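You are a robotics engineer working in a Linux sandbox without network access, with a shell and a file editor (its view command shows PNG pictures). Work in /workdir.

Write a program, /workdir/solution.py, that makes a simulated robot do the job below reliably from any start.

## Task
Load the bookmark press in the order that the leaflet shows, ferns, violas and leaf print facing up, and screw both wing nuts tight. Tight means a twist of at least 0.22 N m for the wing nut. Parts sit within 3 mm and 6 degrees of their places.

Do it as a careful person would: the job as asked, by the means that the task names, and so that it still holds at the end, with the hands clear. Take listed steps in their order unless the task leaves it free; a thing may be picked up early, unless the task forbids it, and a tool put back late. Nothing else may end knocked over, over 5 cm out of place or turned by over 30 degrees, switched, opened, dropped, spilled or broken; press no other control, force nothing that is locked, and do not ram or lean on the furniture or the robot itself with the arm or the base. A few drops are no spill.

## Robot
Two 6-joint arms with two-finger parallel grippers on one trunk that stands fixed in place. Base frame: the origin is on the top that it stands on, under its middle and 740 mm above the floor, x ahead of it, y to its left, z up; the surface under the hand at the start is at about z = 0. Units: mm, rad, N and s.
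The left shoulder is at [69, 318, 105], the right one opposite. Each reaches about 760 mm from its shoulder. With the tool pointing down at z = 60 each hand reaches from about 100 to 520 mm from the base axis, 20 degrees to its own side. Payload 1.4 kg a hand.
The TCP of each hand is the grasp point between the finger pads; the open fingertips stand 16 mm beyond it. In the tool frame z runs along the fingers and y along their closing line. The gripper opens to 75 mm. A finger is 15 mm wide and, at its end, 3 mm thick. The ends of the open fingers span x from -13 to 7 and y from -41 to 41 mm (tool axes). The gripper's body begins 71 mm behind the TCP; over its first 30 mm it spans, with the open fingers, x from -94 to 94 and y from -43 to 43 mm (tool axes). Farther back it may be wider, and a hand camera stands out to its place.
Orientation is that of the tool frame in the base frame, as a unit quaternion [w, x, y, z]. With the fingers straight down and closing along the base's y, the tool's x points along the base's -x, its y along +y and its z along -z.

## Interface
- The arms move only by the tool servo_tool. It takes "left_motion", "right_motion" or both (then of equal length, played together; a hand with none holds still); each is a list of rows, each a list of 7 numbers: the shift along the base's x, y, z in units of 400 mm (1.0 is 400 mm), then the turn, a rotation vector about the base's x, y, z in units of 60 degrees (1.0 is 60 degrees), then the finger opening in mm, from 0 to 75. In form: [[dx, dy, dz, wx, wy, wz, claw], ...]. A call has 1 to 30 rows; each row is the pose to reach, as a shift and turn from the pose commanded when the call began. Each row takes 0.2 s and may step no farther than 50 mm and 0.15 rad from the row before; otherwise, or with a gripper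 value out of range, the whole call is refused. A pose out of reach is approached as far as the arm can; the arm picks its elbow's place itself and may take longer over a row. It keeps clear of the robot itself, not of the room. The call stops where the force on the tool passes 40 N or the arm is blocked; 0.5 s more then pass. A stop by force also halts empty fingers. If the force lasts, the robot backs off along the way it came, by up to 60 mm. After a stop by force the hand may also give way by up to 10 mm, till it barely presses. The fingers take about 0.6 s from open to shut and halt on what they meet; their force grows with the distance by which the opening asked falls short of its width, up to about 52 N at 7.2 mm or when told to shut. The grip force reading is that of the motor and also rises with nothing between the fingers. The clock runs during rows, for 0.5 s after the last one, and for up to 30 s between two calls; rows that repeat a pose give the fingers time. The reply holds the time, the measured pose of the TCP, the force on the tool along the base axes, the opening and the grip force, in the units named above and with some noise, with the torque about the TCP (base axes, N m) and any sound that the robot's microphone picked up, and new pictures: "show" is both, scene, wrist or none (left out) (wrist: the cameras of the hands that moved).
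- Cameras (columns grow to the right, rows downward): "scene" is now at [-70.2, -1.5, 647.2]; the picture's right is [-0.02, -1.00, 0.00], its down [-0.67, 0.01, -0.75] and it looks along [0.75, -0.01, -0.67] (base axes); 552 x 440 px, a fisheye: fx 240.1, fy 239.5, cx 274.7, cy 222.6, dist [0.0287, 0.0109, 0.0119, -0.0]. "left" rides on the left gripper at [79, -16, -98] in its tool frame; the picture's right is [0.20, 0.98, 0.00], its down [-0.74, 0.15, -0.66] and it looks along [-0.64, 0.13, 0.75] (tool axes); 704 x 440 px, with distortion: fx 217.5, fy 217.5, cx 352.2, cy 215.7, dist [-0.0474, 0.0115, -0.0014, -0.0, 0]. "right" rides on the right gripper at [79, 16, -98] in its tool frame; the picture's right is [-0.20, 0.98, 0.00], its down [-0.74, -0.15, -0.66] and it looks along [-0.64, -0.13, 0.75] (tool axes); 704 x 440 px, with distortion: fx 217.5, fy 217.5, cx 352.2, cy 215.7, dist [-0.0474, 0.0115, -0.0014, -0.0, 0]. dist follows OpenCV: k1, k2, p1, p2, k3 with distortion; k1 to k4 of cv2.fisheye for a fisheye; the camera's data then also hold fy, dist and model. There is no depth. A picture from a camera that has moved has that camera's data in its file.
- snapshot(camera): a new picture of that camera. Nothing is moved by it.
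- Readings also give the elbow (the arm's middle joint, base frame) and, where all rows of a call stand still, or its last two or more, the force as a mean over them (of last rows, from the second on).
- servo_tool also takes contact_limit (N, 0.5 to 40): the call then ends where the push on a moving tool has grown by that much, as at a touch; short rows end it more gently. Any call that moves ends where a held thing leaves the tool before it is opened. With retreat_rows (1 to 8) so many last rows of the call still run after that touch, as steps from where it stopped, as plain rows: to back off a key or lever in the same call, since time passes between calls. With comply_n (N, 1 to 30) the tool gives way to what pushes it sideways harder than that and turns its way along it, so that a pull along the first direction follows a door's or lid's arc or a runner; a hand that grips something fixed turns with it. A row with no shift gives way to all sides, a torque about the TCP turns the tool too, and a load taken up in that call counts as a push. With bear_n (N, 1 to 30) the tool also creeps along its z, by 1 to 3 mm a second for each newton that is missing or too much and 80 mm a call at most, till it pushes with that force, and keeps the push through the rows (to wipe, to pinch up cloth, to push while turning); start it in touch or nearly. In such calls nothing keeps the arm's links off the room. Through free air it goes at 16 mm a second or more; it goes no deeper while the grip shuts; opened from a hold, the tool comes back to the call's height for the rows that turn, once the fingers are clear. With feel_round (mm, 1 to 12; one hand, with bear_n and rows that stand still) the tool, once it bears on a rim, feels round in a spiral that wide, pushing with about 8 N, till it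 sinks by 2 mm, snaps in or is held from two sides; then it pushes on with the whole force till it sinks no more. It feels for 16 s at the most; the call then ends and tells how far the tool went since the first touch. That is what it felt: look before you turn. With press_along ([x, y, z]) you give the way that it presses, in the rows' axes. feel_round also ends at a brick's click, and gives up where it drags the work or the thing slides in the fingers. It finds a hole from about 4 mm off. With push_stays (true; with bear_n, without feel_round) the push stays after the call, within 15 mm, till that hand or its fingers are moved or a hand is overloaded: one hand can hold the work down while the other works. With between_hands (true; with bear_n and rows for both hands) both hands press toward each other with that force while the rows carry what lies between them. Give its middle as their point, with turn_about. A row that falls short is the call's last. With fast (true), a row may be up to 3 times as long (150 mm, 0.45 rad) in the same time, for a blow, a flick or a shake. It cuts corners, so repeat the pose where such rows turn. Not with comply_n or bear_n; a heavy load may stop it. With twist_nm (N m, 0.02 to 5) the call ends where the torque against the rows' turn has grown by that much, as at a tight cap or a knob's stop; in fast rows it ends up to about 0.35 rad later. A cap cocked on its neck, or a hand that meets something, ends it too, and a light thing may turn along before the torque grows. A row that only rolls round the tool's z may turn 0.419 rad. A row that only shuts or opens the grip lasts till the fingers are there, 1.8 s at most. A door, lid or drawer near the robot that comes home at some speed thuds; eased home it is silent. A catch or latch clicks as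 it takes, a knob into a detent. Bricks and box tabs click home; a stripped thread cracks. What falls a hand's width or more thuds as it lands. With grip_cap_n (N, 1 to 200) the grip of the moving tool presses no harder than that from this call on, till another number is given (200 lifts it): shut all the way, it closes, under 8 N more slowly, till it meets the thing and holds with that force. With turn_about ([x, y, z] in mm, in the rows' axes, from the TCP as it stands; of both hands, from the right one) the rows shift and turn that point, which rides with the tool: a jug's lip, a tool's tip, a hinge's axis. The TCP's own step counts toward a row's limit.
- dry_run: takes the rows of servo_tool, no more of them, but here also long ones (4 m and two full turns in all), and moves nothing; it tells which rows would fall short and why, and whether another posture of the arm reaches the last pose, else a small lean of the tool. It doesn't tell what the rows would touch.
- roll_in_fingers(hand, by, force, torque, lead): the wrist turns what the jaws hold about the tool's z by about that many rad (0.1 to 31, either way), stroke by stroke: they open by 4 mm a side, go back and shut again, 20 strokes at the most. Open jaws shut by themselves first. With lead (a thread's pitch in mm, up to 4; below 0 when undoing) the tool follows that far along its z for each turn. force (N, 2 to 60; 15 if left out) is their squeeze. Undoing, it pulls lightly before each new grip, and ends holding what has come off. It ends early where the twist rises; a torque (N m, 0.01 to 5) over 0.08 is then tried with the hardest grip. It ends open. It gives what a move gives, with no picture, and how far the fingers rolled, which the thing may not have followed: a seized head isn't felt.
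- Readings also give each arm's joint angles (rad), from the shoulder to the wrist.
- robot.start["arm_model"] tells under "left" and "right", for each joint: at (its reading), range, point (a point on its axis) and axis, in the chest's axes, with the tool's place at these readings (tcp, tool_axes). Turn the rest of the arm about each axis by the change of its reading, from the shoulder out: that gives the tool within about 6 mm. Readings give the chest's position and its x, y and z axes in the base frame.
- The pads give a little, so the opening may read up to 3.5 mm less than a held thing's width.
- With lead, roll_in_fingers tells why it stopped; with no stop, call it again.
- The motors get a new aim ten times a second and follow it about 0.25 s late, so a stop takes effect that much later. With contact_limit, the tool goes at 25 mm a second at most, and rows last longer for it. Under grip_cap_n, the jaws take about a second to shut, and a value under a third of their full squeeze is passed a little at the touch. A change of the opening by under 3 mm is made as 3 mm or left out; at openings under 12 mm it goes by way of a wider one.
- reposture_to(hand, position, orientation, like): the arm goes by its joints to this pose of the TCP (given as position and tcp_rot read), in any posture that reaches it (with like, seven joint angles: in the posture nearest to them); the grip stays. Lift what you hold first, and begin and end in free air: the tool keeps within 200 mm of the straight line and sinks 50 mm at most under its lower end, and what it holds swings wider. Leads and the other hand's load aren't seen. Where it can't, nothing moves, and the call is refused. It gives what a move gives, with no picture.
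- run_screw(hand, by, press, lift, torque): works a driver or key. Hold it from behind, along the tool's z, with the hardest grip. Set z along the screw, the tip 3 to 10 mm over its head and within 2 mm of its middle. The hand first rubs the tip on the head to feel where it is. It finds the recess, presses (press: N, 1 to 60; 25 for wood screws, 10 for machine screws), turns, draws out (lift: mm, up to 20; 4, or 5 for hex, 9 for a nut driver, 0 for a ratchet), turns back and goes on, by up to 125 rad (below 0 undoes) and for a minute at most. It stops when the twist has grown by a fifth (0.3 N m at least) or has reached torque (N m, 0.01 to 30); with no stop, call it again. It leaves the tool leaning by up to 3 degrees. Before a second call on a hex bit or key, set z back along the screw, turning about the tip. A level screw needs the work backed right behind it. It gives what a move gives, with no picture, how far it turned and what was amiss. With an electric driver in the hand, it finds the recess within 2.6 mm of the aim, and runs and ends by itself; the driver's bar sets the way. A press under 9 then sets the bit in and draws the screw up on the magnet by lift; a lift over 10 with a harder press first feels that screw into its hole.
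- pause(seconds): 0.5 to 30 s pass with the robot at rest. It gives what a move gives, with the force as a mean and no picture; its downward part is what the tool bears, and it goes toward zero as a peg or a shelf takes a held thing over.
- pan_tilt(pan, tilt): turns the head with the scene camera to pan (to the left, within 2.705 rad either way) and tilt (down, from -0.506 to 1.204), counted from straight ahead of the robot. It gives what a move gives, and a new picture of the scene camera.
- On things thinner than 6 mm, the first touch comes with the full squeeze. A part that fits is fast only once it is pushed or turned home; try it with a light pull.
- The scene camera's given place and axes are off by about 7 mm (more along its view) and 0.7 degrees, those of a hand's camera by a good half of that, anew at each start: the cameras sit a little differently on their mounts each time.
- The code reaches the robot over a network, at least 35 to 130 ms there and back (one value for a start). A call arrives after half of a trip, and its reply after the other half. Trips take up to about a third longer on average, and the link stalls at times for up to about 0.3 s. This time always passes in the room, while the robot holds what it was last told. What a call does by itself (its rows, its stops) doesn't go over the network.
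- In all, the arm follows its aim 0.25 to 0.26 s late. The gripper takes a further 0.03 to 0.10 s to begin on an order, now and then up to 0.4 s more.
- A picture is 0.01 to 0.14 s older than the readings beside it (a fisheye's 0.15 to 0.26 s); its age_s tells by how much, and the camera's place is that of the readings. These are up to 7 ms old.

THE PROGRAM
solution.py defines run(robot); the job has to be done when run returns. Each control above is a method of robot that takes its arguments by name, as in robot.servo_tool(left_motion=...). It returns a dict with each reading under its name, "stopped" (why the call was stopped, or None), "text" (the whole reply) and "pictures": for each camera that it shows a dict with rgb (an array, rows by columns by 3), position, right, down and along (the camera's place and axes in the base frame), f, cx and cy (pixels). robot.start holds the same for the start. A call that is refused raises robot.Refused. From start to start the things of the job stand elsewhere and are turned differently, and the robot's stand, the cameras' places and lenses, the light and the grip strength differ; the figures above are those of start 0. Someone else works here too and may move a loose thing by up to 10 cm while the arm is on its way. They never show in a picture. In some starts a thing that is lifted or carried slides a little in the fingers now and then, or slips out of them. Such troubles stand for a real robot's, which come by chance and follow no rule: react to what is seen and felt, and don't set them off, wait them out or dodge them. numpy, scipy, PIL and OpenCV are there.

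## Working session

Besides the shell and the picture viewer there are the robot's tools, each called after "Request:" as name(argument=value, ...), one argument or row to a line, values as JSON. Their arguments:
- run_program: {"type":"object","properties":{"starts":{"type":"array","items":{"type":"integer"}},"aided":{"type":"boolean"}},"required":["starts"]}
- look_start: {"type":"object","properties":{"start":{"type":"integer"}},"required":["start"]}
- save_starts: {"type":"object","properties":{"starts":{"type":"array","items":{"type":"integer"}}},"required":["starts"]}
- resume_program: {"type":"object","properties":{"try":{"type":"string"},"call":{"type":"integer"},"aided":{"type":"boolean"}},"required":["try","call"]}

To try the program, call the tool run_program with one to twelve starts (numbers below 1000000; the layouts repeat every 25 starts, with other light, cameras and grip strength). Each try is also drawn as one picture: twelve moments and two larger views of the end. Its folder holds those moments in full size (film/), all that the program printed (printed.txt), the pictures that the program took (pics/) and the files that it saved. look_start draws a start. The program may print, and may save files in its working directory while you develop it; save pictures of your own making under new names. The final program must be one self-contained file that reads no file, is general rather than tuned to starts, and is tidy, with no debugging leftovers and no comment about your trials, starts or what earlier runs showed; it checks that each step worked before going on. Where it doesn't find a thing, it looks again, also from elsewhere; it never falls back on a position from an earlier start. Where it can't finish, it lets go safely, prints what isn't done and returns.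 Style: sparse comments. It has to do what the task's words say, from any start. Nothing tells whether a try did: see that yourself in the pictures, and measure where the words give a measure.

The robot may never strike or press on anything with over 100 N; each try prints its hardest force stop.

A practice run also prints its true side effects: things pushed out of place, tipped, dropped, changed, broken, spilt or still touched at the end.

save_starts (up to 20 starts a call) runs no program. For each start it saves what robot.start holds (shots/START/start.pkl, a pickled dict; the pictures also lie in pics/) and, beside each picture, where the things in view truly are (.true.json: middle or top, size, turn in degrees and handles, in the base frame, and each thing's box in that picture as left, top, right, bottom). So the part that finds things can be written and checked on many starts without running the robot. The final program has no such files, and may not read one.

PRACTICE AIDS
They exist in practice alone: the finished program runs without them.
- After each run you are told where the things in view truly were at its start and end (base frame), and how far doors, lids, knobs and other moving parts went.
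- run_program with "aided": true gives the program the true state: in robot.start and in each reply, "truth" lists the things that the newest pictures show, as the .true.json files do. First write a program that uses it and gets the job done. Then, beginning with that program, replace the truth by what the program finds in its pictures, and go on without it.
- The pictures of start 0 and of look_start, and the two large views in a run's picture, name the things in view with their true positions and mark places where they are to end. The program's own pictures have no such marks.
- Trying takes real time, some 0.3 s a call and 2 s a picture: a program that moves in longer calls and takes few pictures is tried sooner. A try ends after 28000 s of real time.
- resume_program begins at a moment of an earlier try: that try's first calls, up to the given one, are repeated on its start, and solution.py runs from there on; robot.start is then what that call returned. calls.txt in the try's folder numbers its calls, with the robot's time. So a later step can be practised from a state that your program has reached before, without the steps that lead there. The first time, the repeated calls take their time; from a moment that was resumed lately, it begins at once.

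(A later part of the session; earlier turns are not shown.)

```bash
cd /workdir; cat > dev/x_lib.py <<'E'
import numpy as np, pickle, cv2, time
from scipy.spatial.transform import Rotation as Rot
np.set_printoptions(precision=2,suppress=True,linewidth=170)
def R_of(q): return Rot.from_quat([q[1],q[2],q[3],q[0]]).as_matrix()
def Rx(a): return Rot.from_euler('x',a,degrees=True).as_matrix()
def Rz(a): return Rot.from_euler('z',a,degrees=True).as_matrix()
def Ry(a): return Rot.from_euler('y',a,degrees=True).as_matrix()
DOWN=np.diag([-1.,1,-1])
FOOT={'left':np.array([60.,300,105]),'right':np.array([60.,-300,105])}
LO=np.array([-2.5,-1.536,.035,-1.536,.035,-2.059]);HI=np.array([2.5,2.059,3.054,1.536,3.107,2.059])
def ik(h,p,R):
    W=np.array(p,float)+R@[-44,0,-166.3]-FOOT[h]
    az=np.arctan2(W[1],W[0]);rad=np.array([np.cos(az),np.sin(az),0]);n=np.array([-rad[1],rad[0],0])
    z=R[:,2];aw=np.arctan2(z@rad,z[2])%(2*np.pi)
    q5=np.arccos(np.clip(z@n,-1,1));a5=np.cross(n,z);a5/=np.linalg.norm(a5)
    q6=np.arctan2(-a5@R[:,1],a5@R[:,0])
    r=W@rad-20-74*np.sin(aw);hh=W[2]-74*np.cos(aw);d=np.hypot(r,hh)
    c=(d*d-264**2-252.25**2)/(2*264*252.25)
    if abs(c)>1: return None,-1
    e=np.arccos(c);q2=np.arctan2(r,hh)-np.arctan2(252.25*np.sin(e),264+252.25*np.cos(e));q3=e+.24
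    q=np.array([az,q2,q3,aw-q2-q3,q5,q6])
    return q,min((q-LO).min(),(HI-q).min(),e-.2)
class X:
    def __init__(s,robot):
        s.r=robot;s.last=robot.start;s.log=[dict(robot.start,tag='start')]
        s.cmd={h:[np.array(s.last[h+'_position']),R_of(s.last[h+'_tcp_rot'])] for h in FOOT}
        s.g={h:s.last[h+'_finger_gap'] for h in FOOT}
    def pose(s,h): return np.array(s.last[h+'_position']),R_of(s.last[h+'_tcp_rot'])
    def keep(s,r,tag=''):
        if 'left_position' in r: s.last=r
        s.log.append(dict(r,tag=tag,cmd={h:[a.copy() for a in s.cmd[h]] for h in FOOT}));return r
    def go(s,h,p=None,R=None,g=None,show='none',step=35,hold=2,tag='',**kw):
        p0,R0=s.cmd[h];p=p0 if p is None else np.array(p,float);R=R0 if R is None else R
        if g is not None: s.g[h]=g
        d=p-p0; w=Rot.from_matrix(R@R0.T).as_rotvec()
        n=min(int(max(np.linalg.norm(d)/step,np.linalg.norm(w)/.12))+1,30-hold)
        for i in range(1,n+1):
            q,m=ik(h,p0+d*i/n,Rot.from_rotvec(w*i/n).as_matrix()@R0)
            if m<0.0: print('UNREACHABLE',tag,p,i,n,q);return None
        rows=[list(d*(i/n)/400)+list(w*(i/n)/(np.pi/3))+[min(75,s.g[h])] for i in range(1,n+1)]
        rows+=[rows[-1]]*hold
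        r=s.r.servo_tool(**{h+'_motion':rows},show=show,**kw)
        s.cmd[h]=[p,R];s.last=r
        odd=[l for l in r['text'].split('\n') if 'reach' in l or 'stopped' in l or 'sound' in l or 'heard' in l]
        if r['stopped'] or any('reach' in l for l in odd): s.cmd[h]=list(s.pose(h))
        if odd: print('  !!',r['stopped'],odd)
        return s.keep(r,tag)
    def show(s,h,tag=''):
        p,R=s.pose(h);c=s.cmd[h]
        print(tag,'t',s.last['time'],'p',p,'dp',p-c[0],'dr',np.degrees(Rot.from_matrix(R@c[1].T).as_rotvec()),'F',s.last[h+'_ft_force'],'gap',s.last[h+'_finger_gap'],s.last[h+'_grasp_force'])
    def snap(s,cam,tag=''): return s.keep(s.r.snapshot(camera=cam),tag)
    def save(s): pickle.dump(s.log,open('log.pkl','wb'))
E
cat > dev/e1.py <<'E'
def run(robot):
    x=X(robot);L='left';Rr='right'
    print(ik(L,*x.pose(L)),robot.start['left_joint angles'])
    def v(h,p,R,tag,g=None):
        r=x.go(h,p,R,g,show='wrist',tag=tag)
        if r: x.show(h,tag)
    v(L,[340,300,110],DOWN,'plates')
    v(L,[340,255,60],Rz(7)@DOWN,'viola')
    x.go(L,[340,255,110])
    v(L,[400,80,100],Rz(-30)@DOWN,'washers')
    v(L,[395,101,48],Rz(0)@DOWN,'washer')
    x.go(L,[390,101,110])
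    v(L,[277,88,100],Rz(-87)@DOWN,'base')
    v(L,[277,88,62],Rz(-87)@DOWN,'base low')
    x.go(L,[277,88,110])
    v(L,[300,88,100],Rz(0)@DOWN,'base side')
    x.go(L,[195,150,110],Rz(-60)@DOWN)
    v(L,[205,136,48],Rz(-60)@DOWN,'nut')
    x.go(L,[205,136,110])
    v(L,[205,136,110],Rz(-150)@DOWN,'nut2')
    v(L,[205,136,100],Rz(-90)@DOWN,'nut3',g=0)
    # dead band
    x.go(L,[277,88,110],Rz(-87)@DOWN,g=50);x.show(L)
    for ax in range(3):
        for d in [1,1,1,1,1,-1,-1,-1,-1,-1,-1,-1,-1,3]:
            p=x.cmd[L][0].copy();p[ax]+=d;x.go(L,p,hold=1);x.show(L,f'ax{ax} {d}')
    x.go(L,[260,30,110],Rz(-90)@DOWN,g=75)
    # other hand looks at this one
    v(Rr,[260,-200,110],Rz(90)@Ry(-35)@DOWN,'sees left')
    x.go(L,[260,30,110],Rz(0)@DOWN)
    x.snap(Rr,'sees left side')
    r=robot.dry_run(left_motion=[[-.45,.6,0,0,0,0,75]]);print(r)
    r=robot.reposture_to(hand=L,position=[260,100,110],orientation=[0,0,1,0]);print(r['text'])
    print(x.log[-1].keys())
    x.save()
E
cat dev/x_lib.py dev/e1.py > solution.py
```

```text
(no output)
```

Request:
run_program(
  starts=[26],
  aided=true,
)

```text
start 26: the program ran to its end; ended at 84 s after 64 calls; force stops 0; side effects: none; picture: runs/005_start26/film.png
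truly, at the start (base frame, mm): bookmark press base middle [277.0, 88.0, 29.0], turned -87.0 degrees; fern blotter middle [329.0, 334.0, 18.0], turned 7.0 degrees; corrugated spacer middle [353.0, -92.0, 18.0], turned -18.0 degrees; viola blotter middle [340.0, 255.0, 18.0], turned 7.0 degrees; corrugated spacer middle [319.0, 413.0, 18.0], turned 7.0 degrees; press top board middle [394.0, -236.0, 9.0], turned -134.0 degrees; wide washer middle [380.0, 101.0, 19.0], turned -89.0 degrees; wide washer middle [381.0, 57.0, 19.0], turned -89.0 degrees; wing nut middle [205.0, 136.0, 9.0], turned -60.0 degrees; wing nut middle [199.0, -1.0, 9.0], turned -70.0 degrees; blotter rest middle [329.0, 334.0, 8.0], turned -83.0 degrees; press board rest middle [341.0, -130.0, 8.0], turned -108.0 degrees; wing nut board middle [381.0, 79.0, 10.0], turned -89.0 degrees; leaflet middle [624.0, 72.0, 133.0], turned -94.0 degrees; yard pilea middle [677.0, -495.0, 98.0], turned -162.0 degrees
truly, at the end (base frame, mm): bookmark press base middle [277.0, 88.0, 29.0], turned -87.0 degrees; fern blotter middle [329.0, 334.0, 18.0], turned 7.0 degrees; corrugated spacer middle [353.0, -92.0, 18.0], turned -18.0 degrees; viola blotter middle [340.0, 255.0, 18.0], turned 7.0 degrees; corrugated spacer middle [319.0, 413.0, 18.0], turned 7.0 degrees; press top board middle [394.0, -236.0, 9.0], turned -134.0 degrees; wide washer middle [380.0, 101.0, 19.0], turned -89.0 degrees; wide washer middle [381.0, 57.0, 19.0], turned -89.0 degrees; wing nut middle [205.0, 136.0, 9.0], turned -60.0 degrees; wing nut middle [199.0, -1.0, 9.0], turned -70.0 degrees; press board rest middle [341.0, -130.0, 8.0], turned -108.0 degrees; wing nut board middle [381.0, 79.0, 10.0], turned -89.0 degrees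; blotter rest middle [329.0, 334.0, 8.0], turned -83.0 degrees; leaflet middle [624.0, 72.0, 133.0], turned -94.0 degrees
 {'name': 'corrugated spacer', 'centre': [353.0, -92.0, 18.0], 'size': [200.0, 50.0, 4.0], 'yaw': -18.0, 'tilt': 0, 'foot_top_z': [16.0, 20.0]}, {'name': 'viola blotter', 'centre': [340.0, 255.0, 18.0], 'size': [200.0, 50.0, 4.0], 'yaw': 7.0, 'tilt': 0, 'foot_top_z': [16.0, 20.0]}, {'name': 'corrugated spacer', 'centre': [319.0, 413.0, 18.0], 'size': [200.0, 50.0, 4.0], 'yaw': 7.0, 'tilt': 0, 'foot_top_z': [16.0, 20.0]}, {'name': 'press top board', 'centre': [394.0, -236.0, 9.0], 'size': [200.0, 50.0, 12.0], 'yaw': -134.0, 'tilt': 7, 'foot_top_z': [0.0, 18.0]}, {'name': 'wide washer', 'centre': [380.0, 101.0, 19.0], 'size': [24.0, 24.0, 2.0], 'yaw': -89.0, 'tilt': 0, 'foot_top_z': [18.0, 20.0]}, {'name': 'wide washer', 'centre': [381.0, 57.0, 19.0], 'size': [24.0, 24.0, 2.0], 'yaw': -89.0, 'tilt': 0, 'foot_top_z': [18.0, 20.0]}, {'name': 'wing nut', 'centre': [205.0, 136.0, 9.0], 'size': [40.0, 17.0, 21.0], 'yaw': -60.0, 'tilt': 90, 'foot_top_z': [0.0, 17.0]}, {'name': 'wing nut', 'centre': [199.0, -1.0, 9.0], 'size': [40.0, 17.0, 21.0], 'yaw': -70.0, 'tilt': 90, 'foot_top_z': [0.0, 17.0]}, {'name': 'press board rest', 'centre': [341.0, -130.0, 8.0], 'size': [140.0, 140.0, 16.0], 'yaw': -108.0, 'tilt': 0, 'foot_top_z': [0.0, 16.0]}, {'name': 'wing nut board', 'centre': [381.0, 79.0, 10.0], 'size': [190.0, 50.0, 20.0], 'yaw': -89.0, 'tilt': 0, 'foot_top_z': [0.0, 21.0]}, {'name': 'blotter rest', 'centre': [329.0, 334.0, 8.0], 'size': [220.0, 140.0, 16.0], 'yaw': -83.0, 'tilt': 0, 'foot_top_z': [0.0, 16.0]}, {'name': 'leaflet', 'centre': [624.0, 72.0, 133.0], 'size': [420.0, 193.0, 265.0], 'yaw': -94.0, 'tilt': 0, 'foot_top_z': [0.0, 265.0]}], 'pictures':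 {}}
time: 83.5
left_position: [260.4, 99.9, 109.6]
left_tcp_rot: [-0.001, 0.0, 1.0, 0.003]
left_ft_force: [2.2, -1.7, 1.1]
left_wrist_torque: [0.02, -0.01, 0.02]
left_finger_gap: 74.8
left_grasp_force: 0.1
left_joint angles: [0.688, 0.173, 0.0, 1.7, 1.276, 1.573, 0.686]
left_elbow: [110.1, 258.9, 364.9]
right_position: [262.7, -199.1, 109.7]
right_tcp_rot: [0.213, -0.674, 0.675, 0.209]
right_ft_force: [1.1, -0.9, 0.8]
right_wrist_torque: [-0.03, -0.01, -0.01]
right_finger_gap: 75.0
right_grasp_force: 0.0
right_joint angles: [0.206, -0.295, 0.0, 2.155, 1.131, 0.983, -1.316]
right_elbow: [5.0, -312.1, 357.8]
chest position: [0.1, 0.0, 104.9]
chest axes: [[1.0, 0.0, 0.0], [0.0, 1.0, 0.0], [0.0, 0.0, 1.0]]
head pan, tilt: [0.185, 1.201]
dict_keys(['stopped', 'text', 'taken', 'truth', 'pictures', 'tag', 'cmd'])
```

```bash
cd /workdir; cut -c1-420 runs/005_start26/printed.txt | head -62; ls runs/005_start26/pics | grep png | tr '\n' ' '; python3 -c "
import pickle
L=pickle.load(open('runs/005_start26/log.pkl','rb'))
print(L[-1]['text'],L[-1]['taken']);print([(i,l['tag']) for i,l in enumerate(L) if l.get('pictures') or l.get('taken')]); print(L[1]['text'], L[1].keys())"
```

```text
(array([-0.01,  0.45,  1.32,  1.39,  1.57, -0.01]), np.float64(0.14248874281674007)) [0.007, 0.452, 0.0, 1.323, 1.393, 1.571, 0.009]
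plates t 1.4 p [340.1 299.5 110.4] dp [ 0.1 -0.5  0.4] dr [-0.11  0.23  0.11] F [1.5, 0.0, 0.1] gap 75.0 0.2
viola t 2.8 p [337.2 256.5  62.6] dp [-2.8  1.5  2.6] dr [-0.22 -0.13 -0.23] F [-0.2, -0.3, 0.3] gap 75.0 0.0
washers t 6.3 p [402.1  78.6 100.1] dp [ 2.1 -1.4  0.1] dr [-0.31 -0.27  0.45] F [-1.9, 1.2, -0.9] gap 75.0 0.0
washer t 8.3 p [393.3 100.9  46.5] dp [-1.7 -0.1 -1.5] dr [ 0.23  0.34 -0.46] F [2.5, -1.8, 0.7] gap 75.0 0.1
base t 13.2 p [276.6  88.5 100.3] dp [-0.4  0.5  0.3] dr [0.23 0.41 0.32] F [0.2, -1.1, 0.3] gap 75.0 0.0
base low t 14.6 p [277.8  86.1  64.6] dp [ 0.8 -1.9  2.6] dr [-0.4  -0.09  0.24] F [-0.4, -0.5, -0.1] gap 75.0 0.0
base side t 19.5 p [299.   87.3  98.5] dp [-1.  -0.7 -1.5] dr [ 0.46  0.34 -0.34] F [0.6, -0.8, 0.0] gap 75.0 0.1
nut t 23.7 p [204.1 135.   49.5] dp [-0.9 -1.   1.5] dr [-0.26  0.02  0.1 ] F [0.6, 0.8, 0.0] gap 75.0 0.1
nut2 t 28.8 p [204.9 135.5 109.5] dp [-0.1 -0.5 -0.5] dr [-0.25  0.05  0.6 ] F [0.4, -0.3, -0.7] gap 75.0 0.0
nut3 t 31.6 p [204.5 136.6 100.6] dp [-0.5  0.6  0.6] dr [ 0.08  0.08 -0.32] F [-0.2, -0.1, -0.7] gap 0.0 35.7
 t 33.2 p [277.   87.1 109.6] dp [ 0.  -0.9 -0.4] dr [-0.56 -0.42 -0.  ] F [-0.4, 0.1, 0.1] gap 49.8 0.0
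ax0 1 t 34.1 p [278.   87.4 109.4] dp [ 0.  -0.6 -0.6] dr [-0.48 -0.34 -0.08] F [-1.7, 2.2, -1.3] gap 49.8 0.1
ax0 1 t 35.1 p [278.9  87.3 109.5] dp [-0.1 -0.7 -0.5] dr [-0.48 -0.34 -0.08] F [-0.3, 0.8, -0.3] gap 49.8 0.2
ax0 1 t 36.0 p [279.4  86.9 110.7] dp [-0.6 -1.1  0.7] dr [-0.32 -0.33 -0.08] F [-0.7, 1.3, -0.4] gap 49.8 0.0
ax0 1 t 37.0 p [280.4  87.7 110.9] dp [-0.6 -0.3  0.9] dr [-0.48 -0.34 -0.08] F [-0.5, 1.4, -1.0] gap 49.8 0.1
ax0 1 t 38.0 p [280.4  87.7 110.9] dp [-1.6 -0.3  0.9] dr [-0.48 -0.34 -0.08] F [-1.3, 0.6, -0.7] gap 49.8 0.1
ax0 -1 t 38.9 p [280.4  87.7 110.9] dp [-0.6 -0.3  0.9] dr [-0.48 -0.34 -0.08] F [-1.3, 1.1, -1.3] gap 49.8 0.0
ax0 -1 t 39.9 p [280.4  87.8 111. ] dp [ 0.4 -0.2  1. ] dr [-0.48 -0.34 -0.  ] F [-0.8, 0.0, 0.2] gap 49.8 0.1
ax0 -1 t 40.9 p [279.3  87.1 110.4] dp [ 0.3 -0.9  0.4] dr [-0.4  -0.25 -0.25] F [1.1, -0.5, 0.0] gap 49.8 0.0
ax0 -1 t 41.8 p [279.3  87.1 110.4] dp [ 1.3 -0.9  0.4] dr [-0.4  -0.25 -0.25] F [0.2, -0.3, 1.2] gap 49.8 0.1
ax0 -1 t 42.8 p [278.4  88.1 109.5] dp [ 1.4  0.1 -0.5] dr [-0.24 -0.09 -0.25] F [0.5, -0.5, -0.7] gap 49.8 0.0
ax0 -1 t 43.8 p [277.5  87.7 109.4] dp [ 1.5 -0.3 -0.6] dr [-0.24 -0.09 -0.25] F [0.7, -1.1, 0.2] gap 49.8 0.1
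ax0 -1 t 44.7 p [275.8  88.  109.3] dp [ 0.8  0.  -0.7] dr [-0.16 -0.   -0.25] F [0.2, -1.1, 0.5] gap 49.8 0.1
ax0 -1 t 45.7 p [275.   88.8 109.3] dp [ 1.   0.8 -0.7] dr [-0.16 -0.   -0.25] F [-0.3, 0.2, 0.0] gap 49.8 0.0
ax0 3 t 46.6 p [276.8  88.7 110.2] dp [-0.2  0.7  0.2] dr [-0.16 -0.    0.08] F [-2.0, 2.7, -1.6] gap 49.8 0.0
ax1 1 t 47.6 p [276.6  87.9 110.4] dp [-0.4 -1.1  0.4] dr [-0.24 -0.09 -0.08] F [-1.3, -0.5, -0.2] gap 49.8 0.0
ax1 1 t 48.6 p [277.2  88.5 110. ] dp [ 0.2 -1.5  0. ] dr [-0.08 -0.08 -0.08] F [-0.1, 0.6, -0.2] gap 49.8 0.1
ax1 1 t 49.5 p [277.2  88.9 109.9] dp [ 0.2 -2.1 -0.1] dr [-0.16 -0.   -0.08] F [-0.3, -0.7, 0.2] gap 49.8 0.0
ax1 1 t 50.5 p [276.6  89.7 109.7] dp [-0.4 -2.3 -0.3] dr [-0.08  0.08  0.08] F [0.4, -0.9, 0.1] gap 49.8 0.1
ax1 1 t 51.5 p [276.3  91.6 109.1] dp [-0.7 -1.4 -0.9] dr [ 0.16  0.17 -0.08] F [1.8, -2.2, 0.0] gap 49.8 0.1
ax1 -1 t 52.4 p [276.5  91.5 108.9] dp [-0.5 -0.5 -1.1] dr [ 0.16  0.17 -0.08] F [-0.4, -0.8, 0.2] gap 49.8 0.0
ax1 -1 t 53.4 p [276.1  91.1 108.9] dp [-0.9  0.1 -1.1] dr [ 0.16  0.17 -0.25] F [0.1, 0.4, -0.8] gap 49.8 0.0
ax1 -1 t 54.4 p [276.1  90.7 108.7] dp [-0.9  0.7 -1.3] dr [ 0.16  0.17 -0.25] F [0.1, 1.2, -0.7] gap 49.8 0.1
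ax1 -1 t 55.3 p [276.1  90.7 108.7] dp [-0.9  1.7 -1.3] dr [ 0.16  0.17 -0.25] F [-0.1, 0.2, -0.3] gap 49.8 0.1
ax1 -1 t 56.3 p [276.5  89.  109.8] dp [-0.5  1.  -0.2] dr [-0.16 -0.   -0.25] F [-0.6, 1.5, -0.8] gap 49.8 0.0
ax1 -1 t 57.2 p [276.4  87.8 109.8] dp [-0.6  0.8 -0.2] dr [-0.16 -0.   -0.25] F [-1.1, 1.0, -0.4] gap 49.8 0.1
ax1 -1 t 58.2 p [276.8  87.2 109.2] dp [-0.2  1.2 -0.8] dr [-0.    0.16 -0.25] F [0.0, 1.7, 0.0] gap 49.8 0.0
ax1 -1 t 59.1 p [277.7  86.3 109.7] dp [ 0.7  1.3 -0.3] dr [-0.16 -0.   -0.25] F [0.0, 1.1, -0.9] gap 49.8 0.1
ax1 3 t 60.1 p [277.4  87.4 109. ] dp [ 0.4 -0.6 -1. ] dr [-0.    0.16 -0.25] F [-0.1, -1.3, 0.1] gap 49.8 0.1
ax2 1 t 61.1 p [276.8  87.6 109.1] dp [-0.2 -0.4 -1.9] dr [ 0.07  0.25 -0.25] F [-0.6, 0.4, 0.9] gap 49.8 0.1
ax2 1 t 62.0 p [277.   87.7 110. ] dp [ 0.  -0.3 -2. ] dr [ 0.07  0.25 -0.08] F [-0.4, 0.0, 0.5] gap 49.8 0.1
ax2 1 t 63.0 p [277.3  87.7 110.8] dp [ 0.3 -0.3 -2.2] dr [ 0.08  0.08 -0.08] F [0.3, 0.0, -0.8] gap 49.8 0.1
ax2 1 t 64.0 p [277.3  86.9 113. ] dp [ 0.3 -1.1 -1. ] dr [-0.    0.16 -0.25] F [0.1, 0.4, 0.0] gap 49.8 0.0
ax2 1 t 64.9 p [277.6  87.2 113.8] dp [ 0.6 -0.8 -1.2] dr [-0.08  0.08 -0.08] F [0.8, -0.7, -0.9] gap 49.8 0.0
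ax2 -1 t 65.9 p [277.7  87.2 113.7] dp [ 0.7 -0.8 -0.3] dr [-0.08  0.08 -0.08] F [0.7, 2.3, -0.4] gap 49.8 0.0
ax2 -1 t 66.8 p [277.5  86.9 113.7] dp [ 0.5 -1.1  0.7] dr [ 0.    0.   -0.25] F [0.6, -0.1, 0.2] gap 49.8 0.1
ax2 -1 t 67.8 p [276.9  87.6 112.1] dp [-0.1 -0.4  0.1] dr [ 0.16  0.17 -0.25] F [1.0, -0.5, 0.5] gap 49.8 0.1
ax2 -1 t 68.8 p [277.   87.9 111.2] dp [ 0.  -0.1  0.2] dr [ 0.16  0.17 -0.08] F [0.7, -0.4, 0.7] gap 49.8 0.1
ax2 -1 t 69.7 p [277.1  87.7 110.2] dp [ 0.1 -0.3  0.2] dr [ 0.16  0.17 -0.08] F [0.4, -0.5, 0.3] gap 49.8 0.1
ax2 -1 t 70.7 p [277.   88.  109.1] dp [0.  0.  0.1] dr [ 0.16  0.17 -0.08] F [0.1, -1.8, 0.5] gap 49.8 0.0
ax2 -1 t 71.6 p [277.   88.3 107.7] dp [ 0.   0.3 -0.3] dr [ 0.16  0.17 -0.08] F [0.5, -0.5, 0.6] gap 49.8 0.0
ax2 -1 t 72.6 p [275.4  88.7 106.2] dp [-1.6  0.7 -0.8] dr [ 0.39  0.42 -0.25] F [-0.4, 1.7, -0.9] gap 49.8 0.1
ax2 3 t 73.6 p [275.8  89.5 107. ] dp [-1.2  1.5 -3. ] dr [ 0.39  0.42 -0.08] F [-0.7, -1.0, -0.4] gap 49.8 0.1
sees left t 78.7 p [ 262.8 -199.3  109.8] dp [ 2.8  0.7 -0.2] dr [-0.36 -0.34 -0.28] F [0.7, -0.6, 0.6] gap 75.0 0.0
{'stopped': None, 'text': "left hand would fall short: row 1 (row 1: the arm would meet the robot's body; short by 72.0 mm and 0.0 rad; no clear posture reaches the last pose from here)", 'left hand would fall short': "row 1 (row 1: the arm would meet the robot's body; short by 72.0 mm and 0.0 rad; no clear posture reaches the last pose from here)", 'truth': [{'name': 'bookmark press base', 'centre': [277.0, 88.0, 29
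time: 83.5
left_position: [260.4, 99.9, 109.6]
left_tcp_rot: [-0.001, 0.0, 1.0, 0.003]
left_ft_force: [2.2, -1.7, 1.1]
left_wrist_torque: [0.02, -0.01, 0.02]
left_finger_gap: 74.8
000_left.png 000_right.png 000_scene.png 001_left.png 002_left.png 004_left.png 006_left.png 008_left.png 010_left.png 012_left.png 015_left.png 018_left.png 019_left.png 072_right.png 075_right.png taken 
[(0, 'start'), (1, 'plates'), (2, 'viola'), (4, 'washers'), (5, 'washer'), (7, 'base'), (8, 'base low'), (10, 'base side'), (12, 'nut'), (14, 'nut2'), (15, 'nut3'), (60, 'sees left'), (62, 'sees left side')]
time: 1.4
left_position: [340.1, 299.5, 110.4]
left_tcp_rot: [-0.002, -0.001, 1.0, -0.001]
left_ft_force: [1.5, 0.0, 0.1]
left_mean force: [1.78, -0.18, 0.89]
left_wrist_torque: [0.02, 0.0, 0.03]
left_finger_gap: 75.0
left_grasp_force: 0.2
left_joint angles: [0.0, 0.204, 0.0, 1.658, 1.285, 1.569, 0.002]
left_elbow: [134.0, 299.9, 364.1]
right_position: [394.6, -296.5, 121.3]
right_tcp_rot: [-0.024, 0.002, 1.0, 0.002]
right_ft_force: [0.5, -0.1, -0.1]
right_mean force: [0.35, 0.25, 0.3]
right_wrist_torque: [0.0, 0.02, 0.0]
right_finger_gap: 75.0
right_grasp_force: 0.0
right_joint angles: [0.007, 0.464, 0.0, 1.272, 1.45, 1.566, 0.01]
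right_elbow: [198.0, -299.1, 340.9]
left joints allow a turn about the tool's z of: [2.094, -2.094]
chest position: [0.1, 0.0, 104.9]
chest axes: [[1.0, 0.0, 0.0], [0.0, 1.0, 0.0], [0.0, 0.0, 1.0]]
head pan, tilt: [0.185, 1.201] dict_keys(['stopped', 'text', 'time', 'left_position', 'left_tcp_rot', 'left_ft_force', 'left_mean force', 'left_wrist_torque', 'left_finger_gap', 'left_grasp_force', 'left_joint angles', 'left_elbow', 'right_position', 'right_tcp_rot', 'right_ft_force', 'right_mean force', 'right_wrist_torque', 'right_finger_gap', 'right_grasp_force', 'right_joint angles', 'right_elbow', "left joints allow a turn about the tool's z of", 'chest position', 'chest axes', 'head pan, tilt', 'truth', 'pictures', 'tag', 'cmd'])
```

```bash
cd /workdir; cat > dev/mont.py <<'E'
import sys,cv2,numpy as np,glob
# mont.py out cols scale files...  (file may end in :x0,y0,x1,y1)
out,cols,sc=sys.argv[1],int(sys.argv[2]),float(sys.argv[3]);ims=[]
for f in sys.argv[4:]:
    crop=None
    if ':' in f: f,c=f.split(':');crop=list(map(int,c.split(',')))
    im=cv2.imread(f)
    if crop: im=im[crop[1]:crop[3],crop[0]:crop[2]]
    im=cv2.resize(im,None,fx=sc,fy=sc,interpolation=cv2.INTER_CUBIC if sc>1 else cv2.INTER_AREA)
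    cv2.putText(im,f.split('/')[-1][:-4],(3,14),0,.45,(0,255,255),1);ims.append(im)
H=max(i.shape[0] for i in ims);W=max(i.shape[1] for i in ims)
ims=[np.pad(i,((0,H-i.shape[0]),(0,W-i.shape[1]),(0,0))) for i in ims]
while len(ims)%cols: ims.append(ims[0]*0)
cv2.imwrite(out,np.vstack([np.hstack(ims[i:i+cols]) for i in range(0,len(ims),cols)]))
E
P=runs/005_start26/pics; python3 dev/mont.py a.png 2 1 $P/001_left.png $P/002_left.png $P/004_left.png $P/006_left.png $P/008_left.png $P/010_left.png;  python3 dev/mont.py b.png 2 1 $P/012_left.png $P/015_left.png $P/018_left.png $P/019_left.png $P/072_right.png $P/075_right.png
```

```text
(no output)
```

View /workdir/a.png

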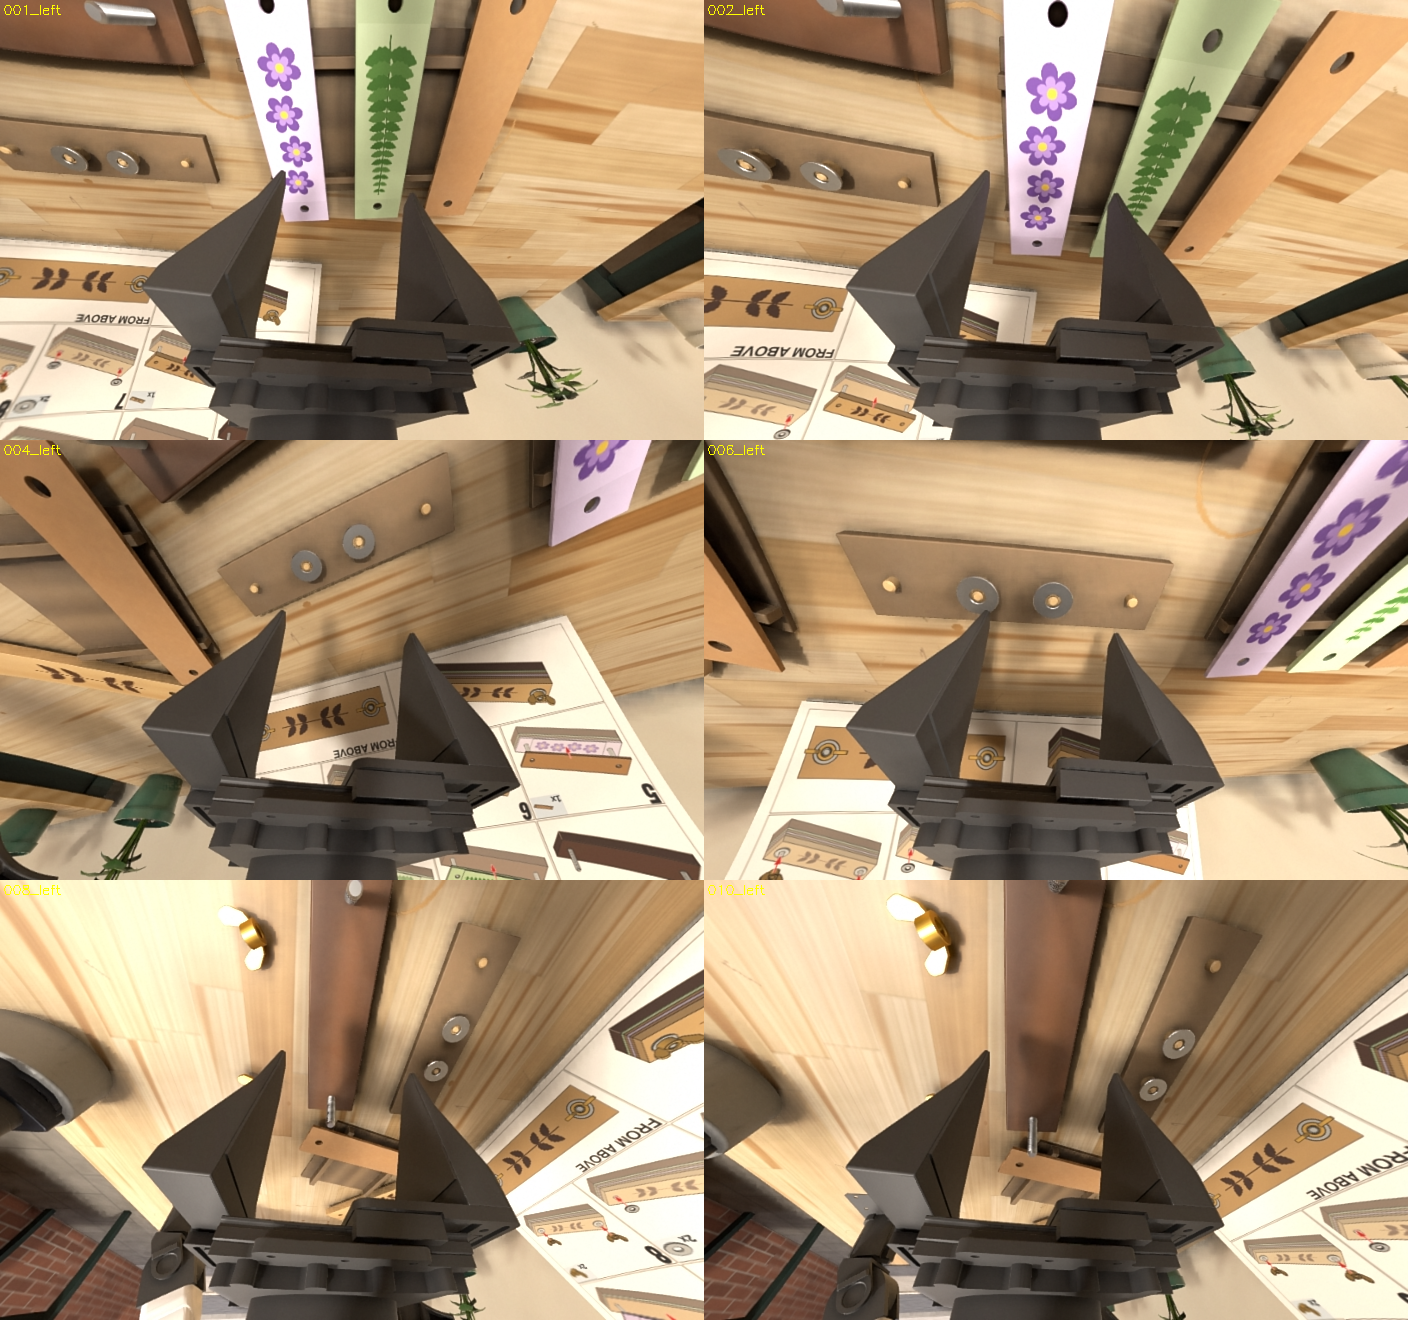

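View /workdir/b.png

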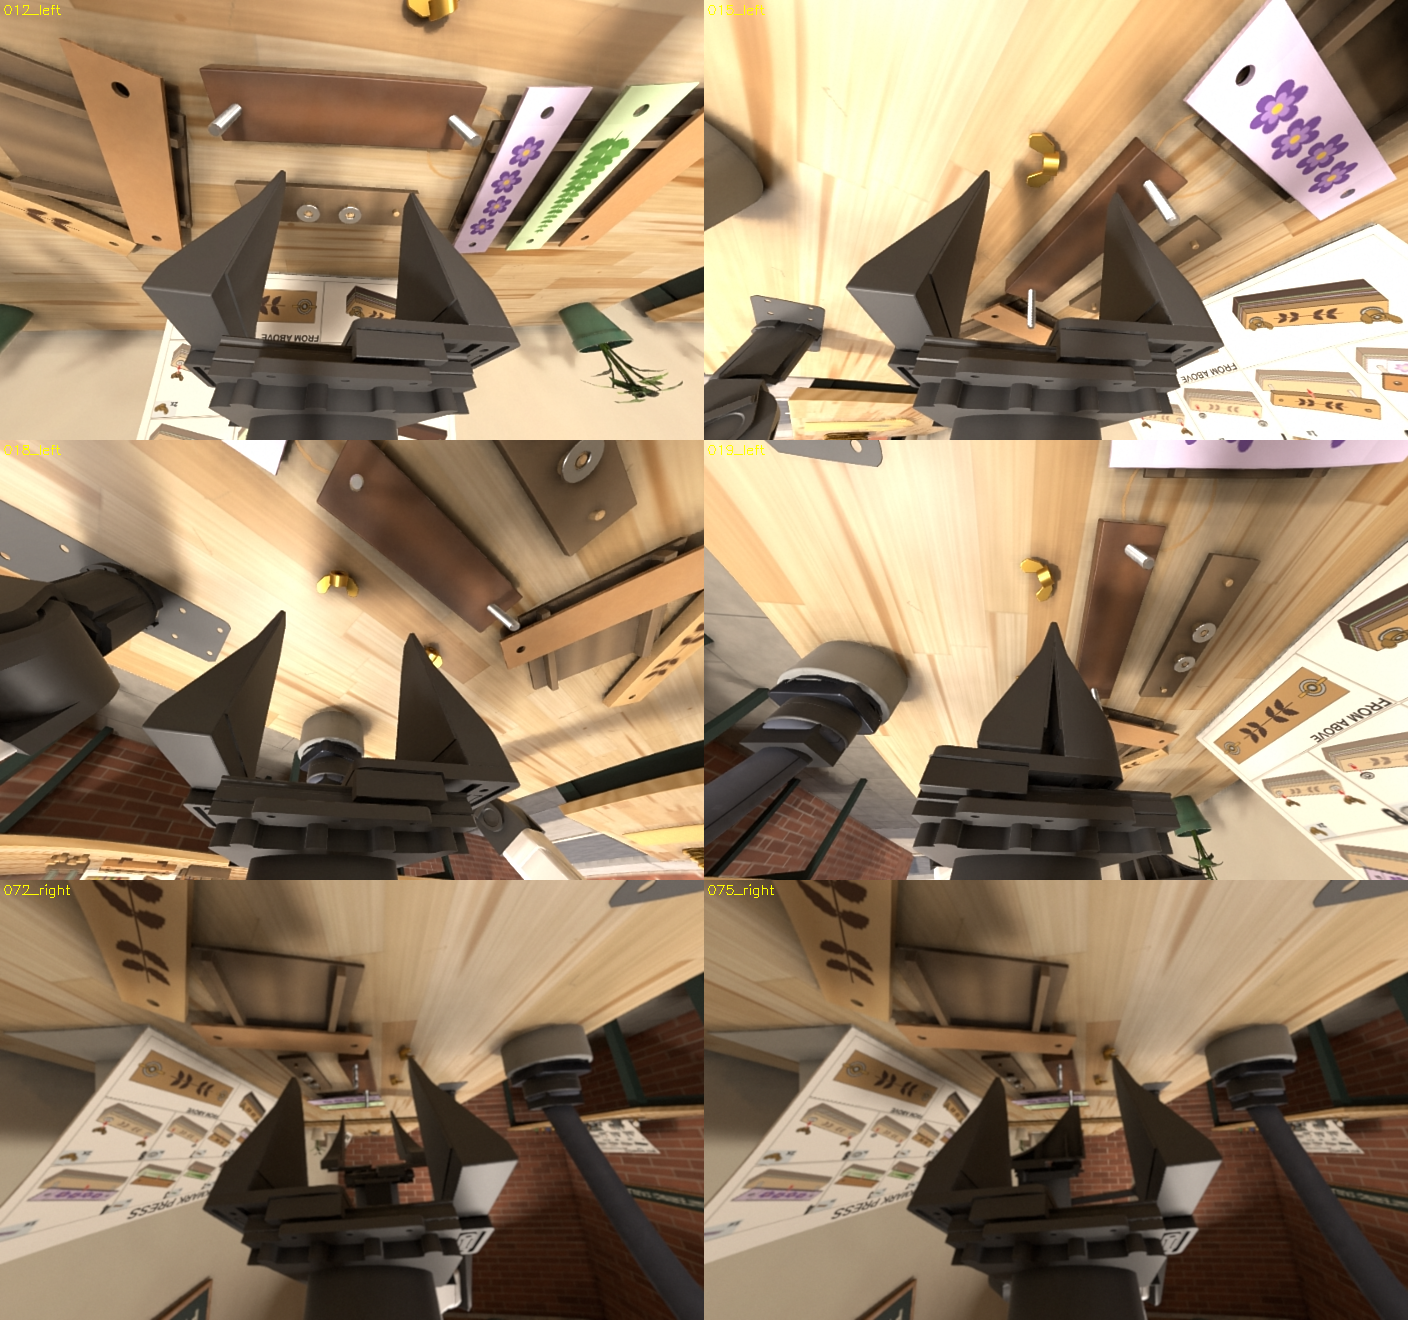

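```bash
cd /workdir; P=runs/005_start26/pics; python3 dev/mont.py a.png 4 4.5 $P/010_left.png:170,5,270,105 $P/015_left.png:290,110,390,210 $P/018_left.png:290,95,390,195 $P/019_left.png:285,90,385,190 $P/015_left.png:410,140,510,240 $P/012_left.png:190,55,290,155 $P/002_left.png:70,130,170,230 $P/006_left.png:300,110,400,210
```

```text
(no output)
```

View /workdir/a.png

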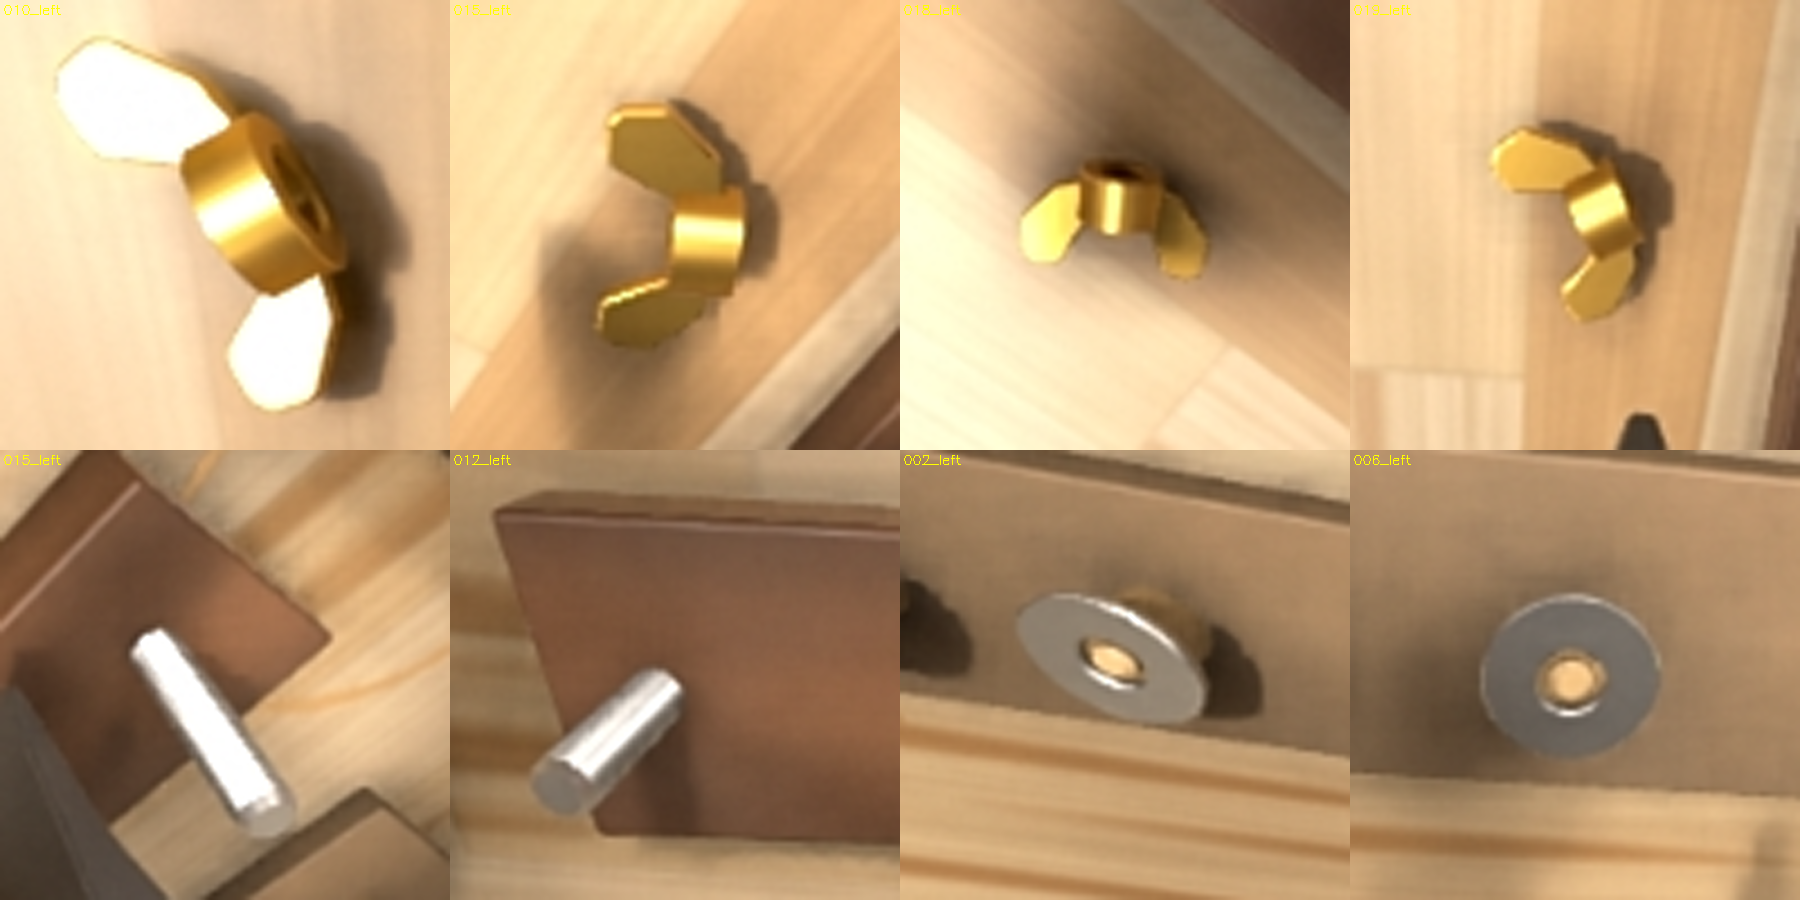

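```bash
cd /workdir; cat > dev/e2.py <<'E'
def run(robot):
    x=X(robot);L='left';Rr='right';rng=np.random.default_rng(1)
    def v(h,p,R,tag,g=None):
        r=x.go(h,p,R,g,show='wrist',tag=tag);return r
    for g in (75,55,35,15,0): v(L,[300,200,110],DOWN,'gap%d'%g,g)
    x.go(L,g=75)
    n=0
    while n<36:
        p=np.array([rng.uniform(230,380),rng.uniform(20,330),rng.uniform(90,130)])
        R=Rot.from_rotvec(np.radians([*rng.uniform(-18,18,2),0])).as_matrix()@Rz(rng.uniform(-120,30))@DOWN
        if ik(L,p,R)[1]<.06: continue
        if v(L,p,R,'rand'): n+=1
    x.go(L,[290,200,110],Rz(-40)@DOWN)
    c=np.array([277,120,95]);R=Rz(-87)@DOWN
    for d in [(0,0,0),(30,0,0),(0,0,0),(-30,0,0),(0,0,0),(0,30,0),(0,0,0),(0,-30,0),(0,0,0),(0,0,20),(0,0,0),(0,0,-15),(0,0,0)]: v(L,c+d,R,'local')
    for a in (10,0,-10,0): v(L,c,Rz(a)@R,'localrot')
    x.go(L,[290,60,110],Rz(-10)@DOWN)
    v(Rr,[270,-120,120],Rz(90)@Ry(-25)@DOWN,'sees left')
    x.go(L,[290,60,110],Rz(-90)@DOWN)
    x.snap(Rr,'sees left side')
    x.save()
E
cat dev/x_lib.py dev/e2.py > solution.py
```

```text
(no output)
```

Request:
run_program(
  starts=[26,51,76],
  aided=true,
)

```text
start 26: the program ran to its end; ended at 142 s after 64 calls; force stops 0; side effects: none; picture: runs/006_start26/film.png
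truly, at the start (base frame, mm): bookmark press base middle [277.0, 88.0, 29.0], turned -87.0 degrees; fern blotter middle [329.0, 334.0, 18.0], turned 7.0 degrees; corrugated spacer middle [353.0, -92.0, 18.0], turned -18.0 degrees; viola blotter middle [340.0, 255.0, 18.0], turned 7.0 degrees; corrugated spacer middle [319.0, 413.0, 18.0], turned 7.0 degrees; press top board middle [394.0, -236.0, 9.0], turned -134.0 degrees; wide washer middle [380.0, 101.0, 19.0], turned -89.0 degrees; wide washer middle [381.0, 57.0, 19.0], turned -89.0 degrees; wing nut middle [205.0, 136.0, 9.0], turned -60.0 degrees; wing nut middle [199.0, -1.0, 9.0], turned -70.0 degrees; blotter rest middle [329.0, 334.0, 8.0], turned -83.0 degrees; press board rest middle [341.0, -130.0, 8.0], turned -108.0 degrees; wing nut board middle [381.0, 79.0, 10.0], turned -89.0 degrees; leaflet middle [624.0, 72.0, 133.0], turned -94.0 degrees; yard pilea middle [677.0, -495.0, 98.0], turned -162.0 degrees
truly, at the end (base frame, mm): bookmark press base middle [277.0, 88.0, 29.0], turned -87.0 degrees; fern blotter middle [329.0, 334.0, 18.0], turned 7.0 degrees; corrugated spacer middle [353.0, -92.0, 18.0], turned -18.0 degrees; viola blotter middle [340.0, 255.0, 18.0], turned 7.0 degrees; corrugated spacer middle [319.0, 413.0, 18.0], turned 7.0 degrees; press top board middle [394.0, -236.0, 9.0], turned -134.0 degrees; wide washer middle [380.0, 101.0, 19.0], turned -89.0 degrees; wide washer middle [381.0, 57.0, 19.0], turned -89.0 degrees; wing nut middle [205.0, 136.0, 9.0], turned -60.0 degrees; wing nut middle [199.0, -1.0, 9.0], turned -70.0 degrees; wing nut board middle [381.0, 79.0, 10.0], turned -89.0 degrees; press board rest middle [341.0, -130.0, 8.0], turned -108.0 degrees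; blotter rest middle [329.0, 334.0, 8.0], turned -83.0 degrees; leaflet middle [624.0, 72.0, 133.0], turned -94.0 degrees

start 51: the program ran to its end; ended at 146 s after 64 calls; force stops 0; side effects: none; picture: runs/006_start51/film.png
truly, at the start (base frame, mm): bookmark press base middle [277.0, 88.0, 29.0], turned -87.0 degrees; fern blotter middle [329.0, 334.0, 18.0], turned 7.0 degrees; corrugated spacer middle [353.0, -92.0, 18.0], turned -18.0 degrees; viola blotter middle [340.0, 255.0, 18.0], turned 7.0 degrees; corrugated spacer middle [319.0, 413.0, 18.0], turned 7.0 degrees; press top board middle [394.0, -236.0, 9.0], turned -134.0 degrees; wide washer middle [380.0, 101.0, 19.0], turned -89.0 degrees; wide washer middle [381.0, 57.0, 19.0], turned -89.0 degrees; wing nut middle [205.0, 136.0, 9.0], turned -60.0 degrees; wing nut middle [199.0, -1.0, 9.0], turned -70.0 degrees; blotter rest middle [329.0, 334.0, 8.0], turned -83.0 degrees; press board rest middle [341.0, -130.0, 8.0], turned -108.0 degrees; wing nut board middle [381.0, 79.0, 10.0], turned -89.0 degrees; leaflet middle [624.0, 72.0, 133.0], turned -94.0 degrees; yard pilea middle [677.0, -495.0, 98.0], turned -162.0 degrees
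truly, at the end (base frame, mm): bookmark press base middle [277.0, 88.0, 29.0], turned -87.0 degrees; fern blotter middle [329.0, 334.0, 18.0], turned 7.0 degrees; corrugated spacer middle [353.0, -92.0, 18.0], turned -18.0 degrees; viola blotter middle [340.0, 255.0, 18.0], turned 7.0 degrees; corrugated spacer middle [319.0, 413.0, 18.0], turned 7.0 degrees; press top board middle [394.0, -236.0, 9.0], turned -134.0 degrees; wide washer middle [380.0, 101.0, 19.0], turned -89.0 degrees; wide washer middle [381.0, 57.0, 19.0], turned -89.0 degrees; wing nut middle [205.0, 136.0, 9.0], turned -60.0 degrees; wing nut middle [199.0, -1.0, 9.0], turned -70.0 degrees; wing nut board middle [381.0, 79.0, 10.0], turned -89.0 degrees; press board rest middle [341.0, -130.0, 8.0], turned -108.0 degrees; blotter rest middle [329.0, 334.0, 8.0], turned -83.0 degrees; leaflet middle [624.0, 72.0, 133.0], turned -94.0 degrees

start 76: the program ran to its end; ended at 145 s after 64 calls; force stops 0; side effects: none; picture: runs/006_start76/film.png
truly, at the start (base frame, mm): bookmark press base middle [277.0, 88.0, 29.0], turned -87.0 degrees; fern blotter middle [329.0, 334.0, 18.0], turned 7.0 degrees; corrugated spacer middle [353.0, -92.0, 18.0], turned -18.0 degrees; viola blotter middle [340.0, 255.0, 18.0], turned 7.0 degrees; corrugated spacer middle [319.0, 413.0, 18.0], turned 7.0 degrees; press top board middle [394.0, -236.0, 9.0], turned -134.0 degrees; wide washer middle [380.0, 101.0, 19.0], turned -89.0 degrees; wide washer middle [381.0, 57.0, 19.0], turned -89.0 degrees; wing nut middle [205.0, 136.0, 9.0], turned -60.0 degrees; wing nut middle [199.0, -1.0, 9.0], turned -70.0 degrees; blotter rest middle [329.0, 334.0, 8.0], turned -83.0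 degrees; press board rest middle [341.0, -130.0, 8.0], turned -108.0 degrees; wing nut board middle [381.0, 79.0, 10.0], turned -89.0 degrees; leaflet middle [624.0, 72.0, 133.0], turned -94.0 degrees; yard pilea middle [677.0, -495.0, 98.0], turned -162.0 degrees
truly, at the end (base frame, mm): bookmark press base middle [277.0, 88.0, 29.0], turned -87.0 degrees; fern blotter middle [329.0, 334.0, 18.0], turned 7.0 degrees; corrugated spacer middle [353.0, -92.0, 18.0], turned -18.0 degrees; viola blotter middle [340.0, 255.0, 18.0], turned 7.0 degrees; corrugated spacer middle [319.0, 413.0, 18.0], turned 7.0 degrees; press top board middle [394.0, -236.0, 9.0], turned -134.0 degrees; wide washer middle [380.0, 101.0, 19.0], turned -89.0 degrees; wide washer middle [381.0, 57.0, 19.0], turned -89.0 degrees; wing nut middle [205.0, 136.0, 9.0], turned -60.0 degrees; wing nut middle [199.0, -1.0, 9.0], turned -70.0 degrees; wing nut board middle [381.0, 79.0, 10.0], turned -89.0 degrees; press board rest middle [341.0, -130.0, 8.0], turned -108.0 degrees; blotter rest middle [329.0, 334.0, 8.0], turned -83.0 degrees; leaflet middle [624.0, 72.0, 133.0], turned -94.0 degrees
```

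```bash
ls /workdir/runs
```

```text
002_start1
004_start1
005_start26
006_start26
006_start51
006_start76
```

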